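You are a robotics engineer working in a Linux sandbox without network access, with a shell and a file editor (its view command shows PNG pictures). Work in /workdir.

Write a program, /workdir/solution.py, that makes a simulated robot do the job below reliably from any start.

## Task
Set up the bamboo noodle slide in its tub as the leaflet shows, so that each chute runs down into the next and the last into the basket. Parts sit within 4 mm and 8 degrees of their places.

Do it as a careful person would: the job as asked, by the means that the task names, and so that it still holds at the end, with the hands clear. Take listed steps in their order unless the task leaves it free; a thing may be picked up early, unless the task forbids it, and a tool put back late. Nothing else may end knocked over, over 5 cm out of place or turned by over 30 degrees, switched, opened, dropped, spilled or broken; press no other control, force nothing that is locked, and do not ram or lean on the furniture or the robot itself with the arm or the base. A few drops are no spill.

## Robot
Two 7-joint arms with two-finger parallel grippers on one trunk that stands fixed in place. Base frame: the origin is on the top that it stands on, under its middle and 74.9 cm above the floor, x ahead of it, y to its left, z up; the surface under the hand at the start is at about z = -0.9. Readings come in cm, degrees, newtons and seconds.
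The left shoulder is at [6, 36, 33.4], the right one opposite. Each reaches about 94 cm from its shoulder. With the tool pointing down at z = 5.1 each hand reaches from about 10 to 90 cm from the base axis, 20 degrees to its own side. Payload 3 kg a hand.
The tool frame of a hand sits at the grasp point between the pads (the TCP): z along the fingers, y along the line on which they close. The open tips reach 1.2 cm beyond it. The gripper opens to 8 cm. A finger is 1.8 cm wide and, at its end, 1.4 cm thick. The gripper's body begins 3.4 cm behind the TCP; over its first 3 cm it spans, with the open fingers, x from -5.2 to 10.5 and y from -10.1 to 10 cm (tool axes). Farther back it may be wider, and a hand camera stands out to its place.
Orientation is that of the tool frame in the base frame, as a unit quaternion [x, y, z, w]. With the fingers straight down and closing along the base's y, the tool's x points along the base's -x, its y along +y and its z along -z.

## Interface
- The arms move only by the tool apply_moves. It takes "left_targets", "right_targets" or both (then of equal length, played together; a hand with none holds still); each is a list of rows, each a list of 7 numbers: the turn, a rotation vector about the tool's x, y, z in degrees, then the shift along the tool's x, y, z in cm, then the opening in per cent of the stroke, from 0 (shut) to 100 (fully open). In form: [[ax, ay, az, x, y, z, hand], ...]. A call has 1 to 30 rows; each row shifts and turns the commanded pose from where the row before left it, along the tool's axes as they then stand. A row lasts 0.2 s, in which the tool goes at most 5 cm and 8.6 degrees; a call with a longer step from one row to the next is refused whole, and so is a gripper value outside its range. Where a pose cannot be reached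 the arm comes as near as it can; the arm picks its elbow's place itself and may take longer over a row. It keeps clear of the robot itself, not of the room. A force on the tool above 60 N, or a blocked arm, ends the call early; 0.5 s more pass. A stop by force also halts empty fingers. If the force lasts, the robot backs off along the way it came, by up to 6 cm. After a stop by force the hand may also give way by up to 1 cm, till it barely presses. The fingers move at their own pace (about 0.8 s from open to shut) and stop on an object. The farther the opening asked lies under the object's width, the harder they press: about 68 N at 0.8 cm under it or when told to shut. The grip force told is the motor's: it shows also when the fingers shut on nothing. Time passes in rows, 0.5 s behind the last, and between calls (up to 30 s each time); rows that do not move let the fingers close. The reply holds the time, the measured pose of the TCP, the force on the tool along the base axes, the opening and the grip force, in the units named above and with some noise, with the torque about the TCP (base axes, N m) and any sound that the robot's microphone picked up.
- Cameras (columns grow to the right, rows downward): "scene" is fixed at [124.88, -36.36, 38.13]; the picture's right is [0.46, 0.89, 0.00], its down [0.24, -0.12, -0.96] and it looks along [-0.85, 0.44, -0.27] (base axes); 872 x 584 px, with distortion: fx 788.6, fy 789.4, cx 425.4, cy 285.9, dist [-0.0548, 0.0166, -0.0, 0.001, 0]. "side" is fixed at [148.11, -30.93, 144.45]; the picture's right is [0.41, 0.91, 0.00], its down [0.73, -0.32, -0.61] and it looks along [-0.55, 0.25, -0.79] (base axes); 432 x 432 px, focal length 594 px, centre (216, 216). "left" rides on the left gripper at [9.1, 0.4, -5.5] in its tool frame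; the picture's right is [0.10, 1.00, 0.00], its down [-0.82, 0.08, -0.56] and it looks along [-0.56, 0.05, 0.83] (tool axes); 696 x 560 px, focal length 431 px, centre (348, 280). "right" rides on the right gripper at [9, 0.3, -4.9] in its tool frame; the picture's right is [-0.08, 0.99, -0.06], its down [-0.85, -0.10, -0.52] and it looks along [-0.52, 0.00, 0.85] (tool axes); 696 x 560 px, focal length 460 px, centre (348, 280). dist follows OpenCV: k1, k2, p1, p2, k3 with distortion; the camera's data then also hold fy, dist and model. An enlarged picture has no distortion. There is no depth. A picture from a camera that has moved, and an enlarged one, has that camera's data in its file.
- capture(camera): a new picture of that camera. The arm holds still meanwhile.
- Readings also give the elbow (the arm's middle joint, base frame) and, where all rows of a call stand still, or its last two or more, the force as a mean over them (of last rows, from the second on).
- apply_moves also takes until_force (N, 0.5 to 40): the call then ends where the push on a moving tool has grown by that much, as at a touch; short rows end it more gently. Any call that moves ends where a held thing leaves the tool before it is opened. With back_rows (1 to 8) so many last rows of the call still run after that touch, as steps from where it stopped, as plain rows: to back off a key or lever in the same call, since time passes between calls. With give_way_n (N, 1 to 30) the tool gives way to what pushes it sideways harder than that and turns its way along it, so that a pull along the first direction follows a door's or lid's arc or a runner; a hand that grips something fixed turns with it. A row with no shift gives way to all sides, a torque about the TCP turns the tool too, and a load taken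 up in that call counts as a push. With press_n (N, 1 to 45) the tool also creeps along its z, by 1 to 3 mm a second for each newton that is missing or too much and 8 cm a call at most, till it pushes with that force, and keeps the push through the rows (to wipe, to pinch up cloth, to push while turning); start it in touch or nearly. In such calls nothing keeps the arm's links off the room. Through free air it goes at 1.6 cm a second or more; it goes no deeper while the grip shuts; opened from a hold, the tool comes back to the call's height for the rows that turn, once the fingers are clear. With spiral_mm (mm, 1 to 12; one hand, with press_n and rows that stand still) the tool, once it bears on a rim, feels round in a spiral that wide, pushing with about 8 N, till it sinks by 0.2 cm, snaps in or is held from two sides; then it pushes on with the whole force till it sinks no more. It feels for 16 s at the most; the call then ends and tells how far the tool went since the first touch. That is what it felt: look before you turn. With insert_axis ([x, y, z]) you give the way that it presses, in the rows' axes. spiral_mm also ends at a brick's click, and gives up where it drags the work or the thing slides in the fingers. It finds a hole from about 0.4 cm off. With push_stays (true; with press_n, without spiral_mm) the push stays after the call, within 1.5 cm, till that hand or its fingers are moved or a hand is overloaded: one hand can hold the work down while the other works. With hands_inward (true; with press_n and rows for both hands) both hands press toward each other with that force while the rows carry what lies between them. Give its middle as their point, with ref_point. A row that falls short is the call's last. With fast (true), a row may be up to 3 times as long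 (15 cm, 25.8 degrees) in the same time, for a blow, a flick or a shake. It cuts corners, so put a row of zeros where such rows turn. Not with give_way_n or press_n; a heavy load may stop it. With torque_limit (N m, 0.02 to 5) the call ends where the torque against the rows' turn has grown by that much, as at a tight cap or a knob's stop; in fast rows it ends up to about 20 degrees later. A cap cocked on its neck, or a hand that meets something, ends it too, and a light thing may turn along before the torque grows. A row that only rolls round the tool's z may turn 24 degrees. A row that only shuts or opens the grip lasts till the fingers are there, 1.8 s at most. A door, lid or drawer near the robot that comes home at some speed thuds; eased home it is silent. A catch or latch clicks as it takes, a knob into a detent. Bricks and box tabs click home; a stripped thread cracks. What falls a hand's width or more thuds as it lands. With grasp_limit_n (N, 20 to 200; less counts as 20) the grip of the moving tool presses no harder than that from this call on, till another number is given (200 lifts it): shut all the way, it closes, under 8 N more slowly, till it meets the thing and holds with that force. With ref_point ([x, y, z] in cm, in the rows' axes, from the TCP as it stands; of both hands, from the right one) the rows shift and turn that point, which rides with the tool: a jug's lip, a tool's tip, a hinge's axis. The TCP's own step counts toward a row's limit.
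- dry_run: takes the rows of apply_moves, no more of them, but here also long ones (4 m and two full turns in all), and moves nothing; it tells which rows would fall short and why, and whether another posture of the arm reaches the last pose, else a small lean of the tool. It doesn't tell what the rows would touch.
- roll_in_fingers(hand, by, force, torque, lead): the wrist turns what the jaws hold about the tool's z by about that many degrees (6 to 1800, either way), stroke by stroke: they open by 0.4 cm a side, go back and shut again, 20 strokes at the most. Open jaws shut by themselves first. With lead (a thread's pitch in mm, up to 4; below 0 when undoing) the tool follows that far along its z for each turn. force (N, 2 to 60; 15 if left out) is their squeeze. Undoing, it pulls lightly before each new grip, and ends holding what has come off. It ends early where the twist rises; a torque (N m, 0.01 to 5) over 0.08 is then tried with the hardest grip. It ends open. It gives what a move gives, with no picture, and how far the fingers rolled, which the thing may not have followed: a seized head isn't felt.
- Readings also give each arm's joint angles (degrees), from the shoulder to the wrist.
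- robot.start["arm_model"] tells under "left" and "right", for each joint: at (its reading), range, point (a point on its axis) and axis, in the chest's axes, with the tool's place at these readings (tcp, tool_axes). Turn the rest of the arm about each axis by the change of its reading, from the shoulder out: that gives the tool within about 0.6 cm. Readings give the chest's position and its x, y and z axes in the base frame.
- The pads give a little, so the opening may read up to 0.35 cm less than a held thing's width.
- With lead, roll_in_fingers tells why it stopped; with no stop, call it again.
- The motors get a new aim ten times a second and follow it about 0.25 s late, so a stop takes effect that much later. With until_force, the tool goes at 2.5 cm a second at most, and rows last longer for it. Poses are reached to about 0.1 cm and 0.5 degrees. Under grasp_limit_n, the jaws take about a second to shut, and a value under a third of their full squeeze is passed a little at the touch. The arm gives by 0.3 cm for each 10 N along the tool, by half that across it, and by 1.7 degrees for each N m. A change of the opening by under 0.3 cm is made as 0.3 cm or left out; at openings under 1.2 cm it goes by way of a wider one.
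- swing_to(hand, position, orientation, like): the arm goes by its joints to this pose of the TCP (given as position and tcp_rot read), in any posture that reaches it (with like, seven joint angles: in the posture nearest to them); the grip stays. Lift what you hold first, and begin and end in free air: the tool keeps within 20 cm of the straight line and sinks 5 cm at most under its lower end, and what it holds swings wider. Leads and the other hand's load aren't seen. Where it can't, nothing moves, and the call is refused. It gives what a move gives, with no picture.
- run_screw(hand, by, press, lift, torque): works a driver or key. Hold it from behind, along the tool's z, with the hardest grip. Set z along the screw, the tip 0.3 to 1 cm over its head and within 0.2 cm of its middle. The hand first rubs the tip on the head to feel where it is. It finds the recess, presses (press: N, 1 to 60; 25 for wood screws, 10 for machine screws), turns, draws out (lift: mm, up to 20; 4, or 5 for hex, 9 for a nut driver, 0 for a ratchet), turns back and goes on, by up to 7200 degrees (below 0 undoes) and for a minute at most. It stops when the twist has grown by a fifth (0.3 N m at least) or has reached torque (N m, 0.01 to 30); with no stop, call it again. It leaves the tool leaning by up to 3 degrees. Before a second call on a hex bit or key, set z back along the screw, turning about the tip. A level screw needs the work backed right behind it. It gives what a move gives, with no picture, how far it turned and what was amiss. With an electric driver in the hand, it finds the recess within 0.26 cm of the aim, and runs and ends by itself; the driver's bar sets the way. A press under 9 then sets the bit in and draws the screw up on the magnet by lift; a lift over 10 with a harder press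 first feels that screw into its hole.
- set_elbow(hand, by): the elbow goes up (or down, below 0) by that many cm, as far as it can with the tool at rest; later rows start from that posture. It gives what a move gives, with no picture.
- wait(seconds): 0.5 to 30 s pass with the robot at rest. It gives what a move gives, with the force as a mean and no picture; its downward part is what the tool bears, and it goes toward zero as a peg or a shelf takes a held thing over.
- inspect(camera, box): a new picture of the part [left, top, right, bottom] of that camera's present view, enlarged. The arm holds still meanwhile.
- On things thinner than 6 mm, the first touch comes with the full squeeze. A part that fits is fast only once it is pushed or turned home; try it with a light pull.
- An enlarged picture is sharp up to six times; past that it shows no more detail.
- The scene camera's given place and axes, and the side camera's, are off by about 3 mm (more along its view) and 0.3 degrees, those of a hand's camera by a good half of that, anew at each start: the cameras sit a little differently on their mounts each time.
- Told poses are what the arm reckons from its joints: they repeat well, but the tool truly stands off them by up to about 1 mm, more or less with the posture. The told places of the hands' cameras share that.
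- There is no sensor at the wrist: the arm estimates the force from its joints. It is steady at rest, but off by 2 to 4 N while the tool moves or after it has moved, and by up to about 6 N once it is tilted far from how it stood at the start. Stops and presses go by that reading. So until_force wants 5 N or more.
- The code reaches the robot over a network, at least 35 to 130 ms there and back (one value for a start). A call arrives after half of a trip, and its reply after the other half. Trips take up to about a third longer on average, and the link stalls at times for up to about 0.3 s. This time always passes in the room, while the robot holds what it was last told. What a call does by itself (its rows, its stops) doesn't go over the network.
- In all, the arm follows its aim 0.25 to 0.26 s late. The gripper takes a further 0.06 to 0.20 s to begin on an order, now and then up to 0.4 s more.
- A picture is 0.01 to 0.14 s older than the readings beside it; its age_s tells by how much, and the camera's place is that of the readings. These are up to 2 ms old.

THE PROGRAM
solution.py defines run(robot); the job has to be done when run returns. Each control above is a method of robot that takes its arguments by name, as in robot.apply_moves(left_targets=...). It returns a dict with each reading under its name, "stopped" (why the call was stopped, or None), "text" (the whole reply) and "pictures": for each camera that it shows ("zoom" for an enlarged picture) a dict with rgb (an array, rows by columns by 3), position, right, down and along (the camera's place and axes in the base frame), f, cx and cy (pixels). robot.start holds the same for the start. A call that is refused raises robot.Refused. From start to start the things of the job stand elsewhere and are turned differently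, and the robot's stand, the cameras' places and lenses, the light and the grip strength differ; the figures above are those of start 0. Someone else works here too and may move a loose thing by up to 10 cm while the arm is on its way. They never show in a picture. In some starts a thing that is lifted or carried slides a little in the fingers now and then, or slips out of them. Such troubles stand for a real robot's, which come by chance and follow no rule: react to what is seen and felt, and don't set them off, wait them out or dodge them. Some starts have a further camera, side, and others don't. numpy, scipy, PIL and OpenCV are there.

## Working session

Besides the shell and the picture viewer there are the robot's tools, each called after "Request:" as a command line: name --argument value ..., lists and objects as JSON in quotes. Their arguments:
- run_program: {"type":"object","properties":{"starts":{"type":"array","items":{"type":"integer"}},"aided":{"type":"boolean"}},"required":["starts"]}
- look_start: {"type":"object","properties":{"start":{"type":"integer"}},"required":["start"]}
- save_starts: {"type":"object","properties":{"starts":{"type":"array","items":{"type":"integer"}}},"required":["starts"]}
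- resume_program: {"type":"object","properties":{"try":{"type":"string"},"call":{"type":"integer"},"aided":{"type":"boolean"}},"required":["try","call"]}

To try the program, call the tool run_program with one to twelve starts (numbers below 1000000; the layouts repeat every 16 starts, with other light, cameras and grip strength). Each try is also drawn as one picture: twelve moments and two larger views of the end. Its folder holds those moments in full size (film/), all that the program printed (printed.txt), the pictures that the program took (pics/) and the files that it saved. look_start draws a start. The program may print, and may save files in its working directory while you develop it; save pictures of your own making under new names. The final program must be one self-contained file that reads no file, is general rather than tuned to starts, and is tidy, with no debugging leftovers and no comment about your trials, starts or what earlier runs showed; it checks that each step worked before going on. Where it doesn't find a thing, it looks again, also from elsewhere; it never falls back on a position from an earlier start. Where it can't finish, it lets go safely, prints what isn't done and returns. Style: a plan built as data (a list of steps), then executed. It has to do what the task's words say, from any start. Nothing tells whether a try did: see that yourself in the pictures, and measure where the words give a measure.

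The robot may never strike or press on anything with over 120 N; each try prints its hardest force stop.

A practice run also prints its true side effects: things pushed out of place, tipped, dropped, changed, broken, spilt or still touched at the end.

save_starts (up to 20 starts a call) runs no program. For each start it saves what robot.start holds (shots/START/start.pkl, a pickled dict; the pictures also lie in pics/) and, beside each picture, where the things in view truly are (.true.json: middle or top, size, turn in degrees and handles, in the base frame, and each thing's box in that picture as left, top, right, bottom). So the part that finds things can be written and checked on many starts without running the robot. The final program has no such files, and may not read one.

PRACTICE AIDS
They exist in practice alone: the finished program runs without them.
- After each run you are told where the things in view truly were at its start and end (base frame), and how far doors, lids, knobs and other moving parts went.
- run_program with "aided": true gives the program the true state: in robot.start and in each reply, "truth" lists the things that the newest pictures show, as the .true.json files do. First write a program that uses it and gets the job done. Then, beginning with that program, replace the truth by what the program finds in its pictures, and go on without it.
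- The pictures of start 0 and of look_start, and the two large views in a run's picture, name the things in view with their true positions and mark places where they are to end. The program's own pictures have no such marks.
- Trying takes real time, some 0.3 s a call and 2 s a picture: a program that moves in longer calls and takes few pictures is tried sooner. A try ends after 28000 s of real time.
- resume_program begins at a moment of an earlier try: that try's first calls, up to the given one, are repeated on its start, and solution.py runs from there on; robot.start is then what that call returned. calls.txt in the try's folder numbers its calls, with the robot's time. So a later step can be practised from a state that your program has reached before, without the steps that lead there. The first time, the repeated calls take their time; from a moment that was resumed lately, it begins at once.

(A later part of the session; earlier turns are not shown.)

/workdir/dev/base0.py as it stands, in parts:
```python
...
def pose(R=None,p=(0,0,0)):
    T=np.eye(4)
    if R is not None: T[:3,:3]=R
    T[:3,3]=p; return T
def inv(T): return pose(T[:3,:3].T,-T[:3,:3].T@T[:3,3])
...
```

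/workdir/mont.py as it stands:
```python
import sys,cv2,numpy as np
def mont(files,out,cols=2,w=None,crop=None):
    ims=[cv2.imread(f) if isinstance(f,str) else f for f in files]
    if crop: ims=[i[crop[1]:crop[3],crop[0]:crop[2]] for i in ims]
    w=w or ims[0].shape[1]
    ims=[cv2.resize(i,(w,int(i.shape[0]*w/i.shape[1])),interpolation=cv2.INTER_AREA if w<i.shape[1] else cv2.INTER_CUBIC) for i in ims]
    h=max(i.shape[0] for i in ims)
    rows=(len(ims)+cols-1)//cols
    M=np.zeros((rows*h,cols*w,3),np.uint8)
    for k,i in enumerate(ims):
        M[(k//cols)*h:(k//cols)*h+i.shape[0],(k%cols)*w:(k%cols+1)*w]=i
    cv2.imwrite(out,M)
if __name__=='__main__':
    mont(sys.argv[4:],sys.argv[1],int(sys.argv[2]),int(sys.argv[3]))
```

Request:
run_program --starts '[15]'

```text
start 15: the program ran to its end; ended at 388 s after 165 calls; force stops 0; side effects: none; picture: runs/006_start15/film.png
truly, at the start (base frame, cm): noodle tub middle [51.0, 8.3, 1.3], turned 78.0 degrees; catch basket middle [59.5, -19.6, 2.6], turned -18.0 degrees; short bamboo post middle [70.0, -36.1, 1.5], turned 35.0 degrees; bamboo chute middle [55.1, 40.9, 3.4], turned 94.0 degrees; medium bamboo post middle [49.1, -21.3, 6.6], turned -84.0 degrees; bamboo chute middle [48.7, 39.8, 3.4], turned 99.0 degrees; tall bamboo post middle [48.1, -12.4, 9.5], turned -174.0 degrees; bamboo chute middle [37.1, 41.3, 3.4], turned -72.0 degrees; bamboo post board middle [54.5, -20.3, 0.1], turned 89.0 degrees; chute board middle [48.7, 39.9, 0.5], turned 99.0 degrees
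truly, at the end (base frame, cm): noodle tub middle [51.0, 8.3, 1.3], turned 78.0 degrees; catch basket middle [59.5, -19.6, 2.6], turned -18.0 degrees; short bamboo post middle [70.0, -36.1, 1.5], turned 35.0 degrees; bamboo chute middle [55.1, 40.9, 3.4], turned 94.0 degrees; medium bamboo post middle [49.1, -21.3, 6.6], turned -84.0 degrees; bamboo chute middle [48.7, 39.8, 3.4], turned 99.0 degrees; tall bamboo post middle [48.1, -12.4, 9.5], turned -174.0 degrees; bamboo chute middle [37.1, 41.3, 3.4], turned -72.0 degrees; chute board middle [48.7, 39.9, 0.5], turned 99.0 degrees
[-0.1 -0.1  0.1  0.1  0.  -0.2  0.3] [-0.07 -0.01  0.08] [-0.05 -0.02  0.09]
[ 0.  -0.1  0.   0.2  0.  -0.1 -0.2] [-0.08  0.06  0.02] [-0.06  0.06  0.03]
[0. 0. 0. 0. 0. 0. 0.] [0.16 0.13 0.09] [0.16 0.14 0.09]
[-0.5  0.1  0.3  0.4  0.  -0.4  0.2] [-0.01  0.05  0.07] [0.02 0.12 0.04]
[ 0.  -0.1  0.   0.1  0.  -0.1 -0.1] [-0.15  0.09 -0.  ] [-0.16  0.13  0.02]
[0.  0.  0.  0.1 0.  0.  0.1] [-1.56 -5.16  0.2 ] [-1.56 -5.12  0.16]
[ 0.   0.   0.1  0.  -0.1  0.  -0.1] [ 0.04  0.   -0.  ] [ 0.04 -0.05 -0.02]
[0.1 0.  0.  0.1 0.  0.  0.3] [-0.03  0.09  0.  ] [0.05 0.   0.01]
[ 0.  -0.1  0.   0.2  0.1 -0.1  0.2] [0.08 0.02 0.01] [ 0.09 -0.03 -0.01]
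[0. 0. 0. 0. 0. 0. 0.] [-0.07  0.08  0.05] [-0.08  0.09  0.06]
[ 0.   0.   0.   0.1 -0.1 -0.1 -0.1] [ 0.01 -0.   -0.02] [ 0.02  0.02 -0.02]
[ 0.   0.1  0.1 -0.2 -0.1  0.2 -0.2] [-0.   -0.01 -0.03] [ 0.02  0.   -0.02]
[ 0.   0.   0.   0.1  0.  -0.1  0.2] [ 0.06  0.04 -0.  ] [ 0.06  0.03 -0.  ]
[0. 0. 0. 0. 0. 0. 0.] [-0.19  0.13  0.16] [-0.18  0.15  0.16]
[ 0.  -0.2  0.   0.2  0.  -0.2  0.2] [-0.01  0.   -0.  ] [ 0.03 -0.04 -0.01]
[-0.1  0.1  0.1 -0.1  0.1  0.1  0.2] [0.   0.02 0.01] [-0.01 -0.    0.02]
```

```bash
cd /workdir; ls runs/006_start15; python3 - <<'E'
import pickle,cv2
from mont import mont
log=pickle.load(open('runs/006_start15/log.pkl','rb'))
ims=[]
for i,(n,r,_,_) in enumerate(log):
    p=list(r['pictures'].values())[0]; im=p['rgb'][...,::-1].copy(); cv2.putText(im,f'{i} {n}',(5,40),0,1.3,(0,0,255),3); ims.append(im)
print(len(ims))
mont([ims[i] for i in (3,4,7,8,11,13,15,16,17,28,29,31)],'tmp/m.png',4,420)
mont([ims[i] for i in (18,19,20,21,22,23,24,26,27)],'tmp/m2.png',3,500)
E
```

```text
calls.txt
film
film.png
kin.pkl
log.pkl
pics
printed.txt
solution.py
33
```

View /workdir/tmp/m.png

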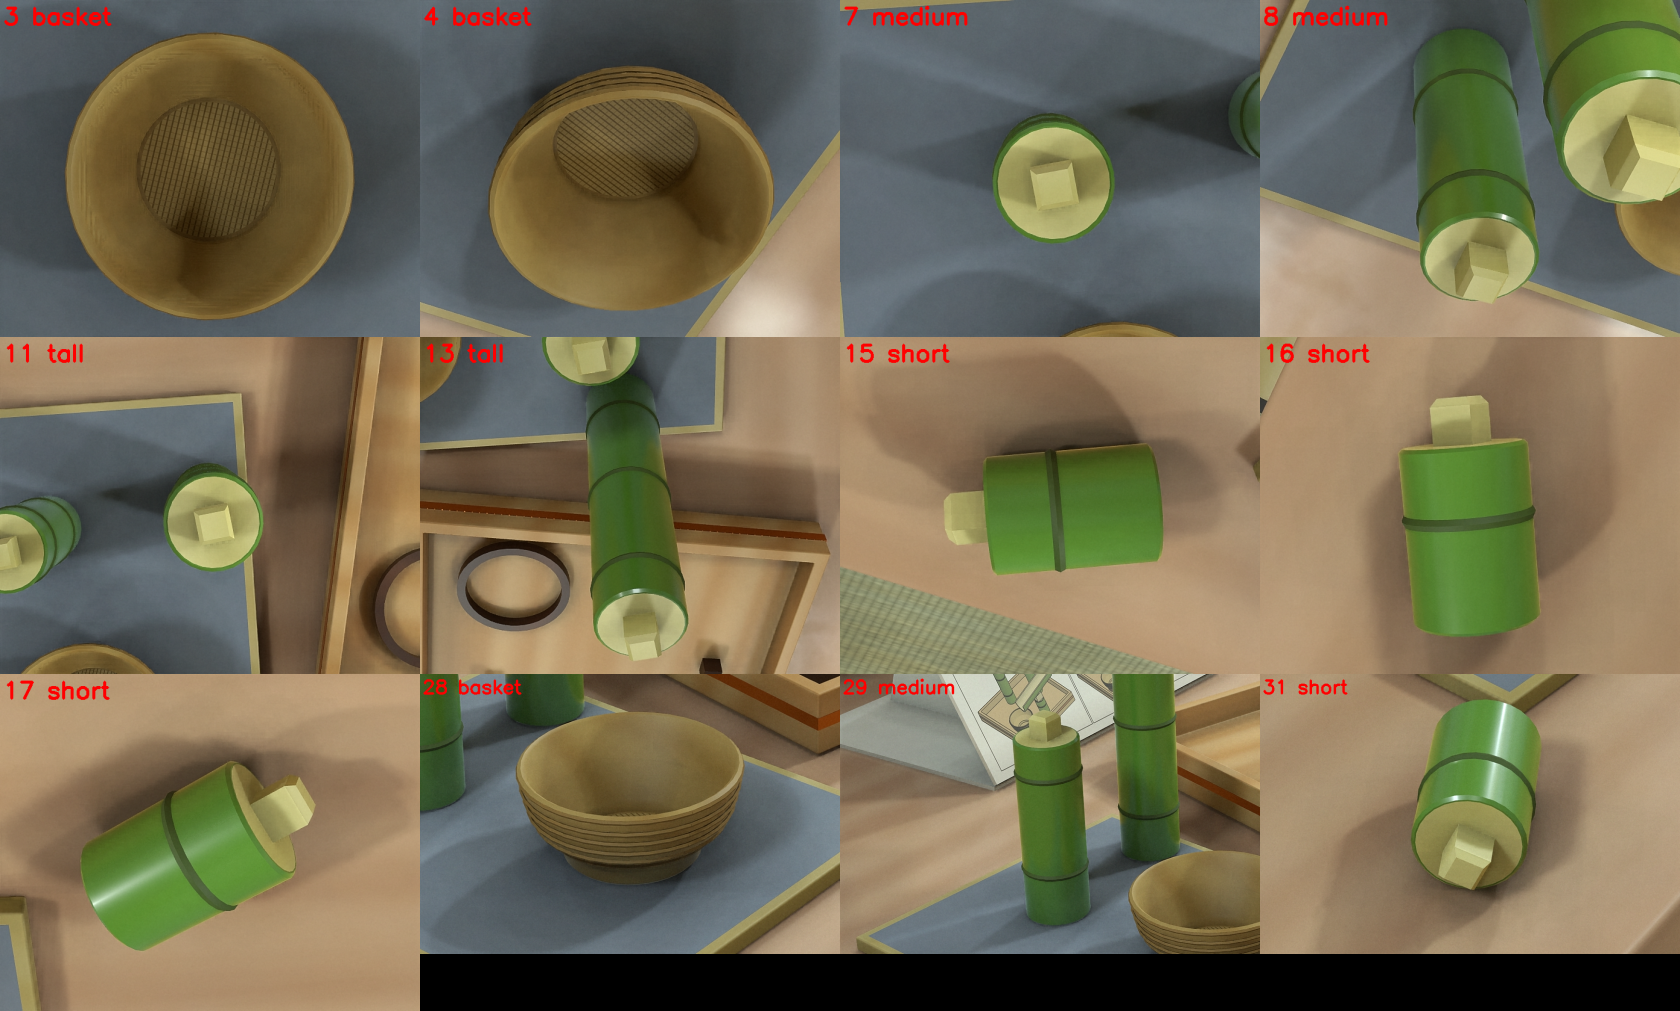

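View /workdir/tmp/m2.png

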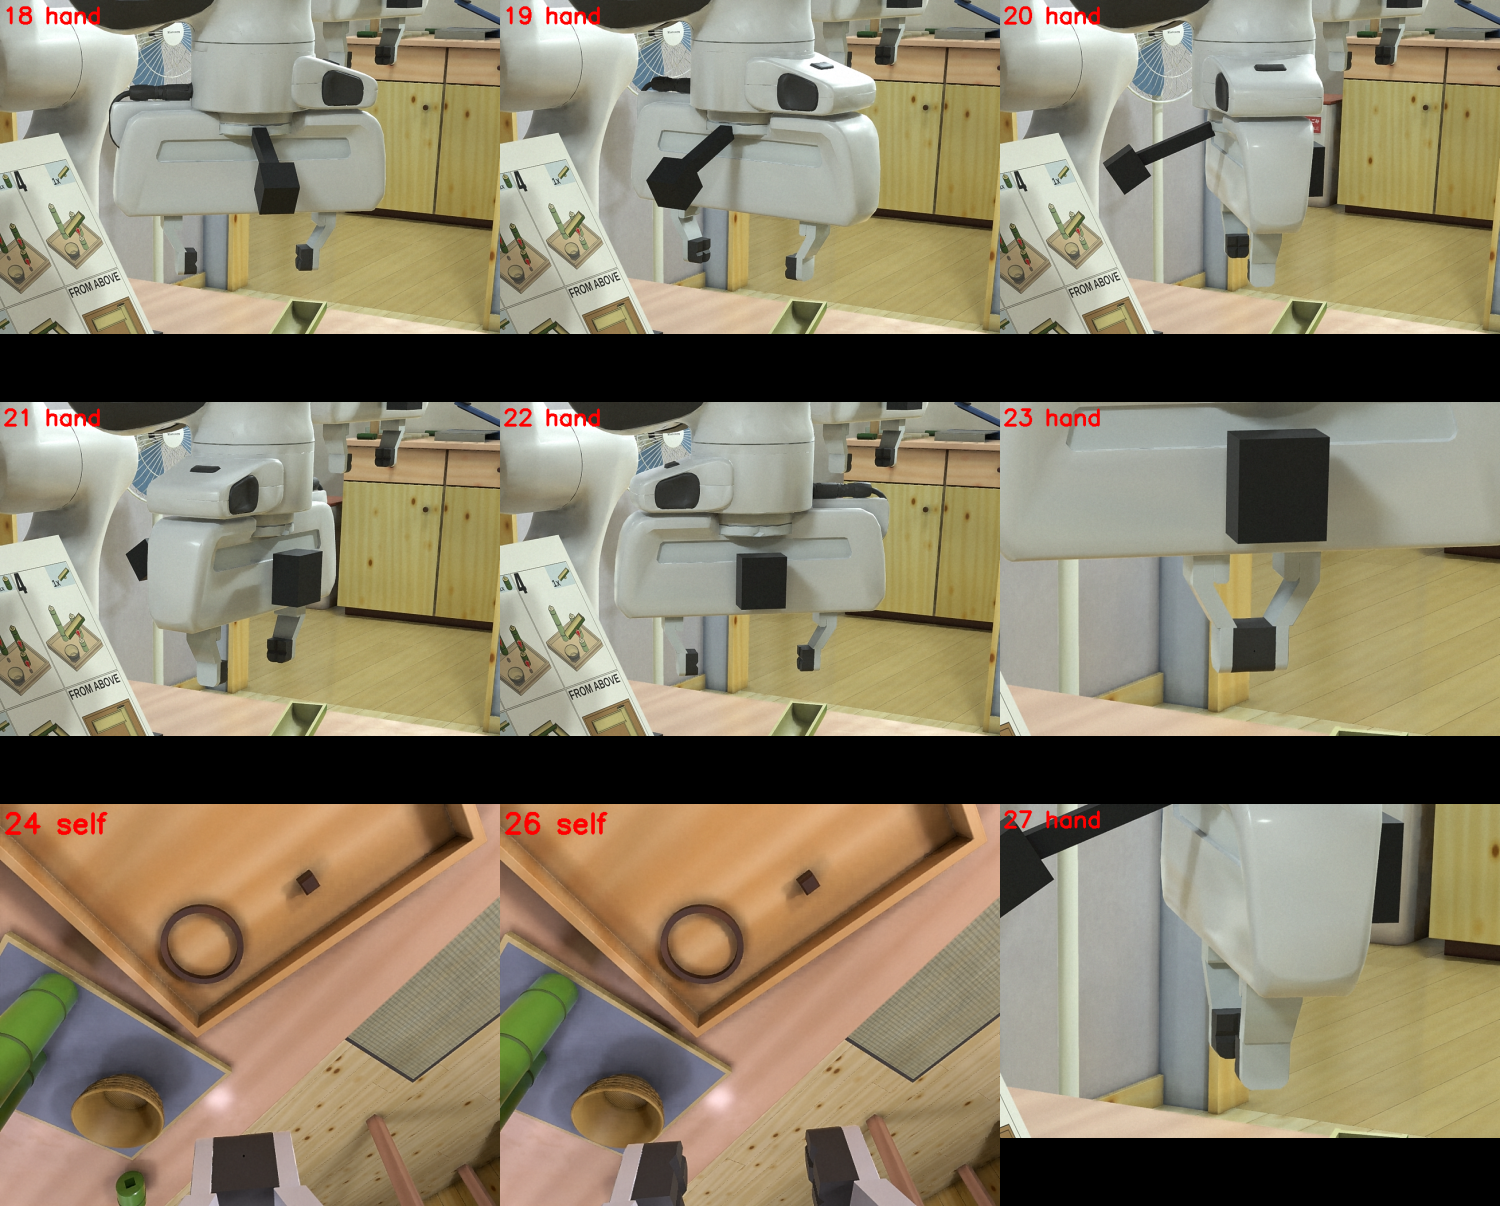

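```bash
cd /workdir; cat > dev/kin0.py <<'E'
import pickle,numpy as np,sys
sys.path.insert(0,'dev')
from base0 import *
M,K=pickle.load(open('runs/006_start15/kin.pkl','rb'))
def fk(h,q):
    m=M[h]; T=pose(p=[0,0,33.4]); P=[];A=[]
    for i in range(7):
        a=np.array(m['axis'][i]);a/=np.linalg.norm(a);p=np.array(m['point'][i])
        P.append((T@[*p,1])[:3]);A.append(T[:3,:3]@a)
        R=Rot.from_rotvec(a*np.radians(q[i]-m['at'][i])).as_matrix()
        T=T@pose(R,p-R@p)
    T=T@pose(np.array(m['tool_axes']).T,m['tcp'])
    P=np.array(P);A=np.array(A)
    return T,np.r_[np.cross(A,T[:3,3]-P).T/100,A.T],P
def sim(h,q,T0,T1,v,k=0,ref=None):
    q=np.array(q,float); d=inv(T0)@T1; rv=Rot.from_matrix(d[:3,:3]).as_rotvec()
    n=2*int(max(1,np.ceil(np.linalg.norm(d[:3,3])/v),np.ceil(np.degrees(np.linalg.norm(rv))/8.4)))
    for i in range(1,n+1):
        G=T0@pose(Rot.from_rotvec(rv*i/n).as_matrix(),d[:3,3]*i/n)
        for it in range(3):
            T,J,_=fk(h,q); e=np.r_[(G[:3,3]-T[:3,3])/100,Rot.from_matrix(G[:3,:3]@T[:3,:3].T).as_rotvec()]
            Ji=np.linalg.pinv(J); q=q+np.degrees(Ji@e)
            if it==0 and k: q=q+k*(np.eye(7)-Ji@J)@(ref-q)
    return q
np.set_printoptions(suppress=True,linewidth=200,precision=1)
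if __name__=='__main__':
  for k in (0,.01,.03,.1,.3,1):
    E=[]
    for h,T0,T,Tm,q0,q1,v,dt in K:
        q=sim(h,q0,T0,Tm,v,k,np.array(M[h]['at'])); E.append(np.abs(q-q1).max())
    print(k,np.percentile(E,[25,50,75,90,100]))
  for h,T0,T,Tm,q0,q1,v,dt in K[15:50]:
    print(h[0],np.array(q1),(sim(h,q0,T0,Tm,v)-q1)[[0,2]],np.linalg.norm(T[:3,3]-Tm[:3,3]).round(2),np.linalg.norm(fk(h,q1)[0][:3,3]-Tm[:3,3]).round(2))
E
python3 dev/kin0.py
```

```text
0 [  0.4   0.8   1.6   3.  160.1]
0.01 [  0.7   3.9   8.9  14.5 160.2]
0.03 [  2.7   8.4  19.9  33.1 160.6]
0.1 [  6.8  13.   44.4  58.8 108.6]
0.3 [  7.8  15.1  55.9  72.7 117.7]
1 [  7.6  17.5  56.2  86.8 136.8]
r [  91.2  -58.   -56.4  128.3  -57.3   87.6 -110.9] [ 0.3 -0. ] 0.19 0.03
r [115.2 -45.1 -82.1 110.7 -45.4  81.1 -81.8] [-0. -0.] 0.04 0.02
r [ 125.4  -24.  -115.2   88.5   -6.6  103.4   34.1] [ 0.5 -0.8] 0.06 0.03
r [ 98.7 -49.6 -93.6 108.3 -51.8  75.4 -99.9] [-0.  -0.1] 0.15 0.09
r [ 147.8  -35.2  -95.9   98.3  -66.6   71.4 -101.9] [-0.2  0.4] 0.13 0.08
r [ 129.6  -45.1  -77.3  108.8  -44.1   84.7 -115.7] [-0.2 -0.1] 0.08 0.05
r [ 146.4  -21.1 -115.5   89.8  -17.   108.4    5.2] [ 0.2 -0.4] 0.15 0.04
r [ 163.9  -32.1 -110.5   89.6  -30.3   79.8   89.5] [  8.9 -14.9] 0.1 0.06
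r [ 84.7 -72.9 -75.4 123.8 -60.7  91.3 -83.6] [-0.1 -0.1] 0.19 0.05
r [105.2 -48.  -62.3 120.  -41.4  88.2 -26.2] [0. 0.] 0.21 0.1
r [ 56.6 -39.9 -61.9 138.4 -32.8  69.3  71.2] [ 0.1 -0.1] 0.25 0.02
r [103.3 -47.6 -70.2 116.  -44.4  85.9 -26.3] [ 0.1 -0.1] 0.13 0.03
r [  85.8  -72.5  -61.1  131.1  -65.8   96.3 -107.1] [-0.1  0. ] 0.12 0.05
r [ 90.1 -34.3 -66.7 118.5 -32.1  78.9  34.7] [ 0.4 -0.1] 0.13 0.04
r [ 43.7  52.7 -30.2  29.3  11.1 124.7 -24.5] [160.1 -98. ] 5.36 0.05
r [ 61.7 -22.9 -30.8 145.7 -13.9  54.8 -70.6] [ 22.5 -20.9] 0.13 0.05
r [  55.9   10.4  -71.8  118.1   16.2   65.  -144.5] [ 2.9 -3.5] 0.07 0.04
r [  76.   -19.1  -50.8  128.9  -16.8   64.2 -145.9] [ 0.1 -0.1] 0.07 0.06
r [  73.   -18.8  -35.1  127.5  -26.1   60.4 -117.5] [ 1.1 -0.9] 0.06 0.05
r [ 32.4 -20.3 -46.8 134.6 -16.7  60.7 -21.9] [-0.2  0.3] 0.07 0.02
r [  57.2  -16.9  -45.3  125.6  -39.    50.3 -119.7] [ 0.2 -0.2] 0.17 0.03
r [ 61.3  19.5 -39.8 102.7  13.9  62.7 -94.7] [-0.2  0.4] 0.1 0.08
r [ 72.4 -17.6 -35.8 121.2 -23.6  87.  -42.4] [ 0.7 -0.5] 0.1 0.07
r [ 47.8 -25.5 -28.3 138.3 -13.   65.5  64.8] [ 1.1 -0.9] 0.11 0.01
r [ 62.3  20.8 -21.7  83.9 -11.1  82.8 -69.5] [ 0.2 -0.2] 0.05 0.11
l [  37.8   -3.7   -2.7  116.5   -0.2   67.5 -115. ] [ 1.4 -1.4] 0.14 0.13
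l [ 11.5   9.9 -19.9 111.3 -13.6  80.6 -35.4] [ 2.1 -2.1] 0.17 0.06
l [ 30.1 -13.9  -3.9 140.8  -1.4  53.4  10.5] [-2.5  2.4] 0.1 0.07
l [  7.9  -3.8 -24.6 119.8  18.8  84.5  40.7] [ 1.5 -1.4] 0.2 0.04
l [ 30.3  23.9   0.1  91.8  -0.2  64.3 -56.8] [-1.2  1.4] 0.1 0.05
l [ 25.6   1.7 -10.6 119.8   0.2  64.3  -3.1] [ 1.2 -1.3] 0.14 0.07
l [ 26.2   0.3  -9.7 115.2   0.1  64.6  24.1] [ 0.3 -0.4] 0.05 0.1
l [ 37.8  25.3   3.7  75.4 -26.3 110.8 -39.7] [ 0.7 -0.9] 0.07 0.04
l [ 13.3 -27.6 -25.8 135.  -12.3  70.5 -38.4] [-1.9  1.7] 0.25 0.04
l [  35.9  -23.8  -24.5  137.6  -41.    44.7 -118.8] [-0.  0.] 0.13 0.04
```

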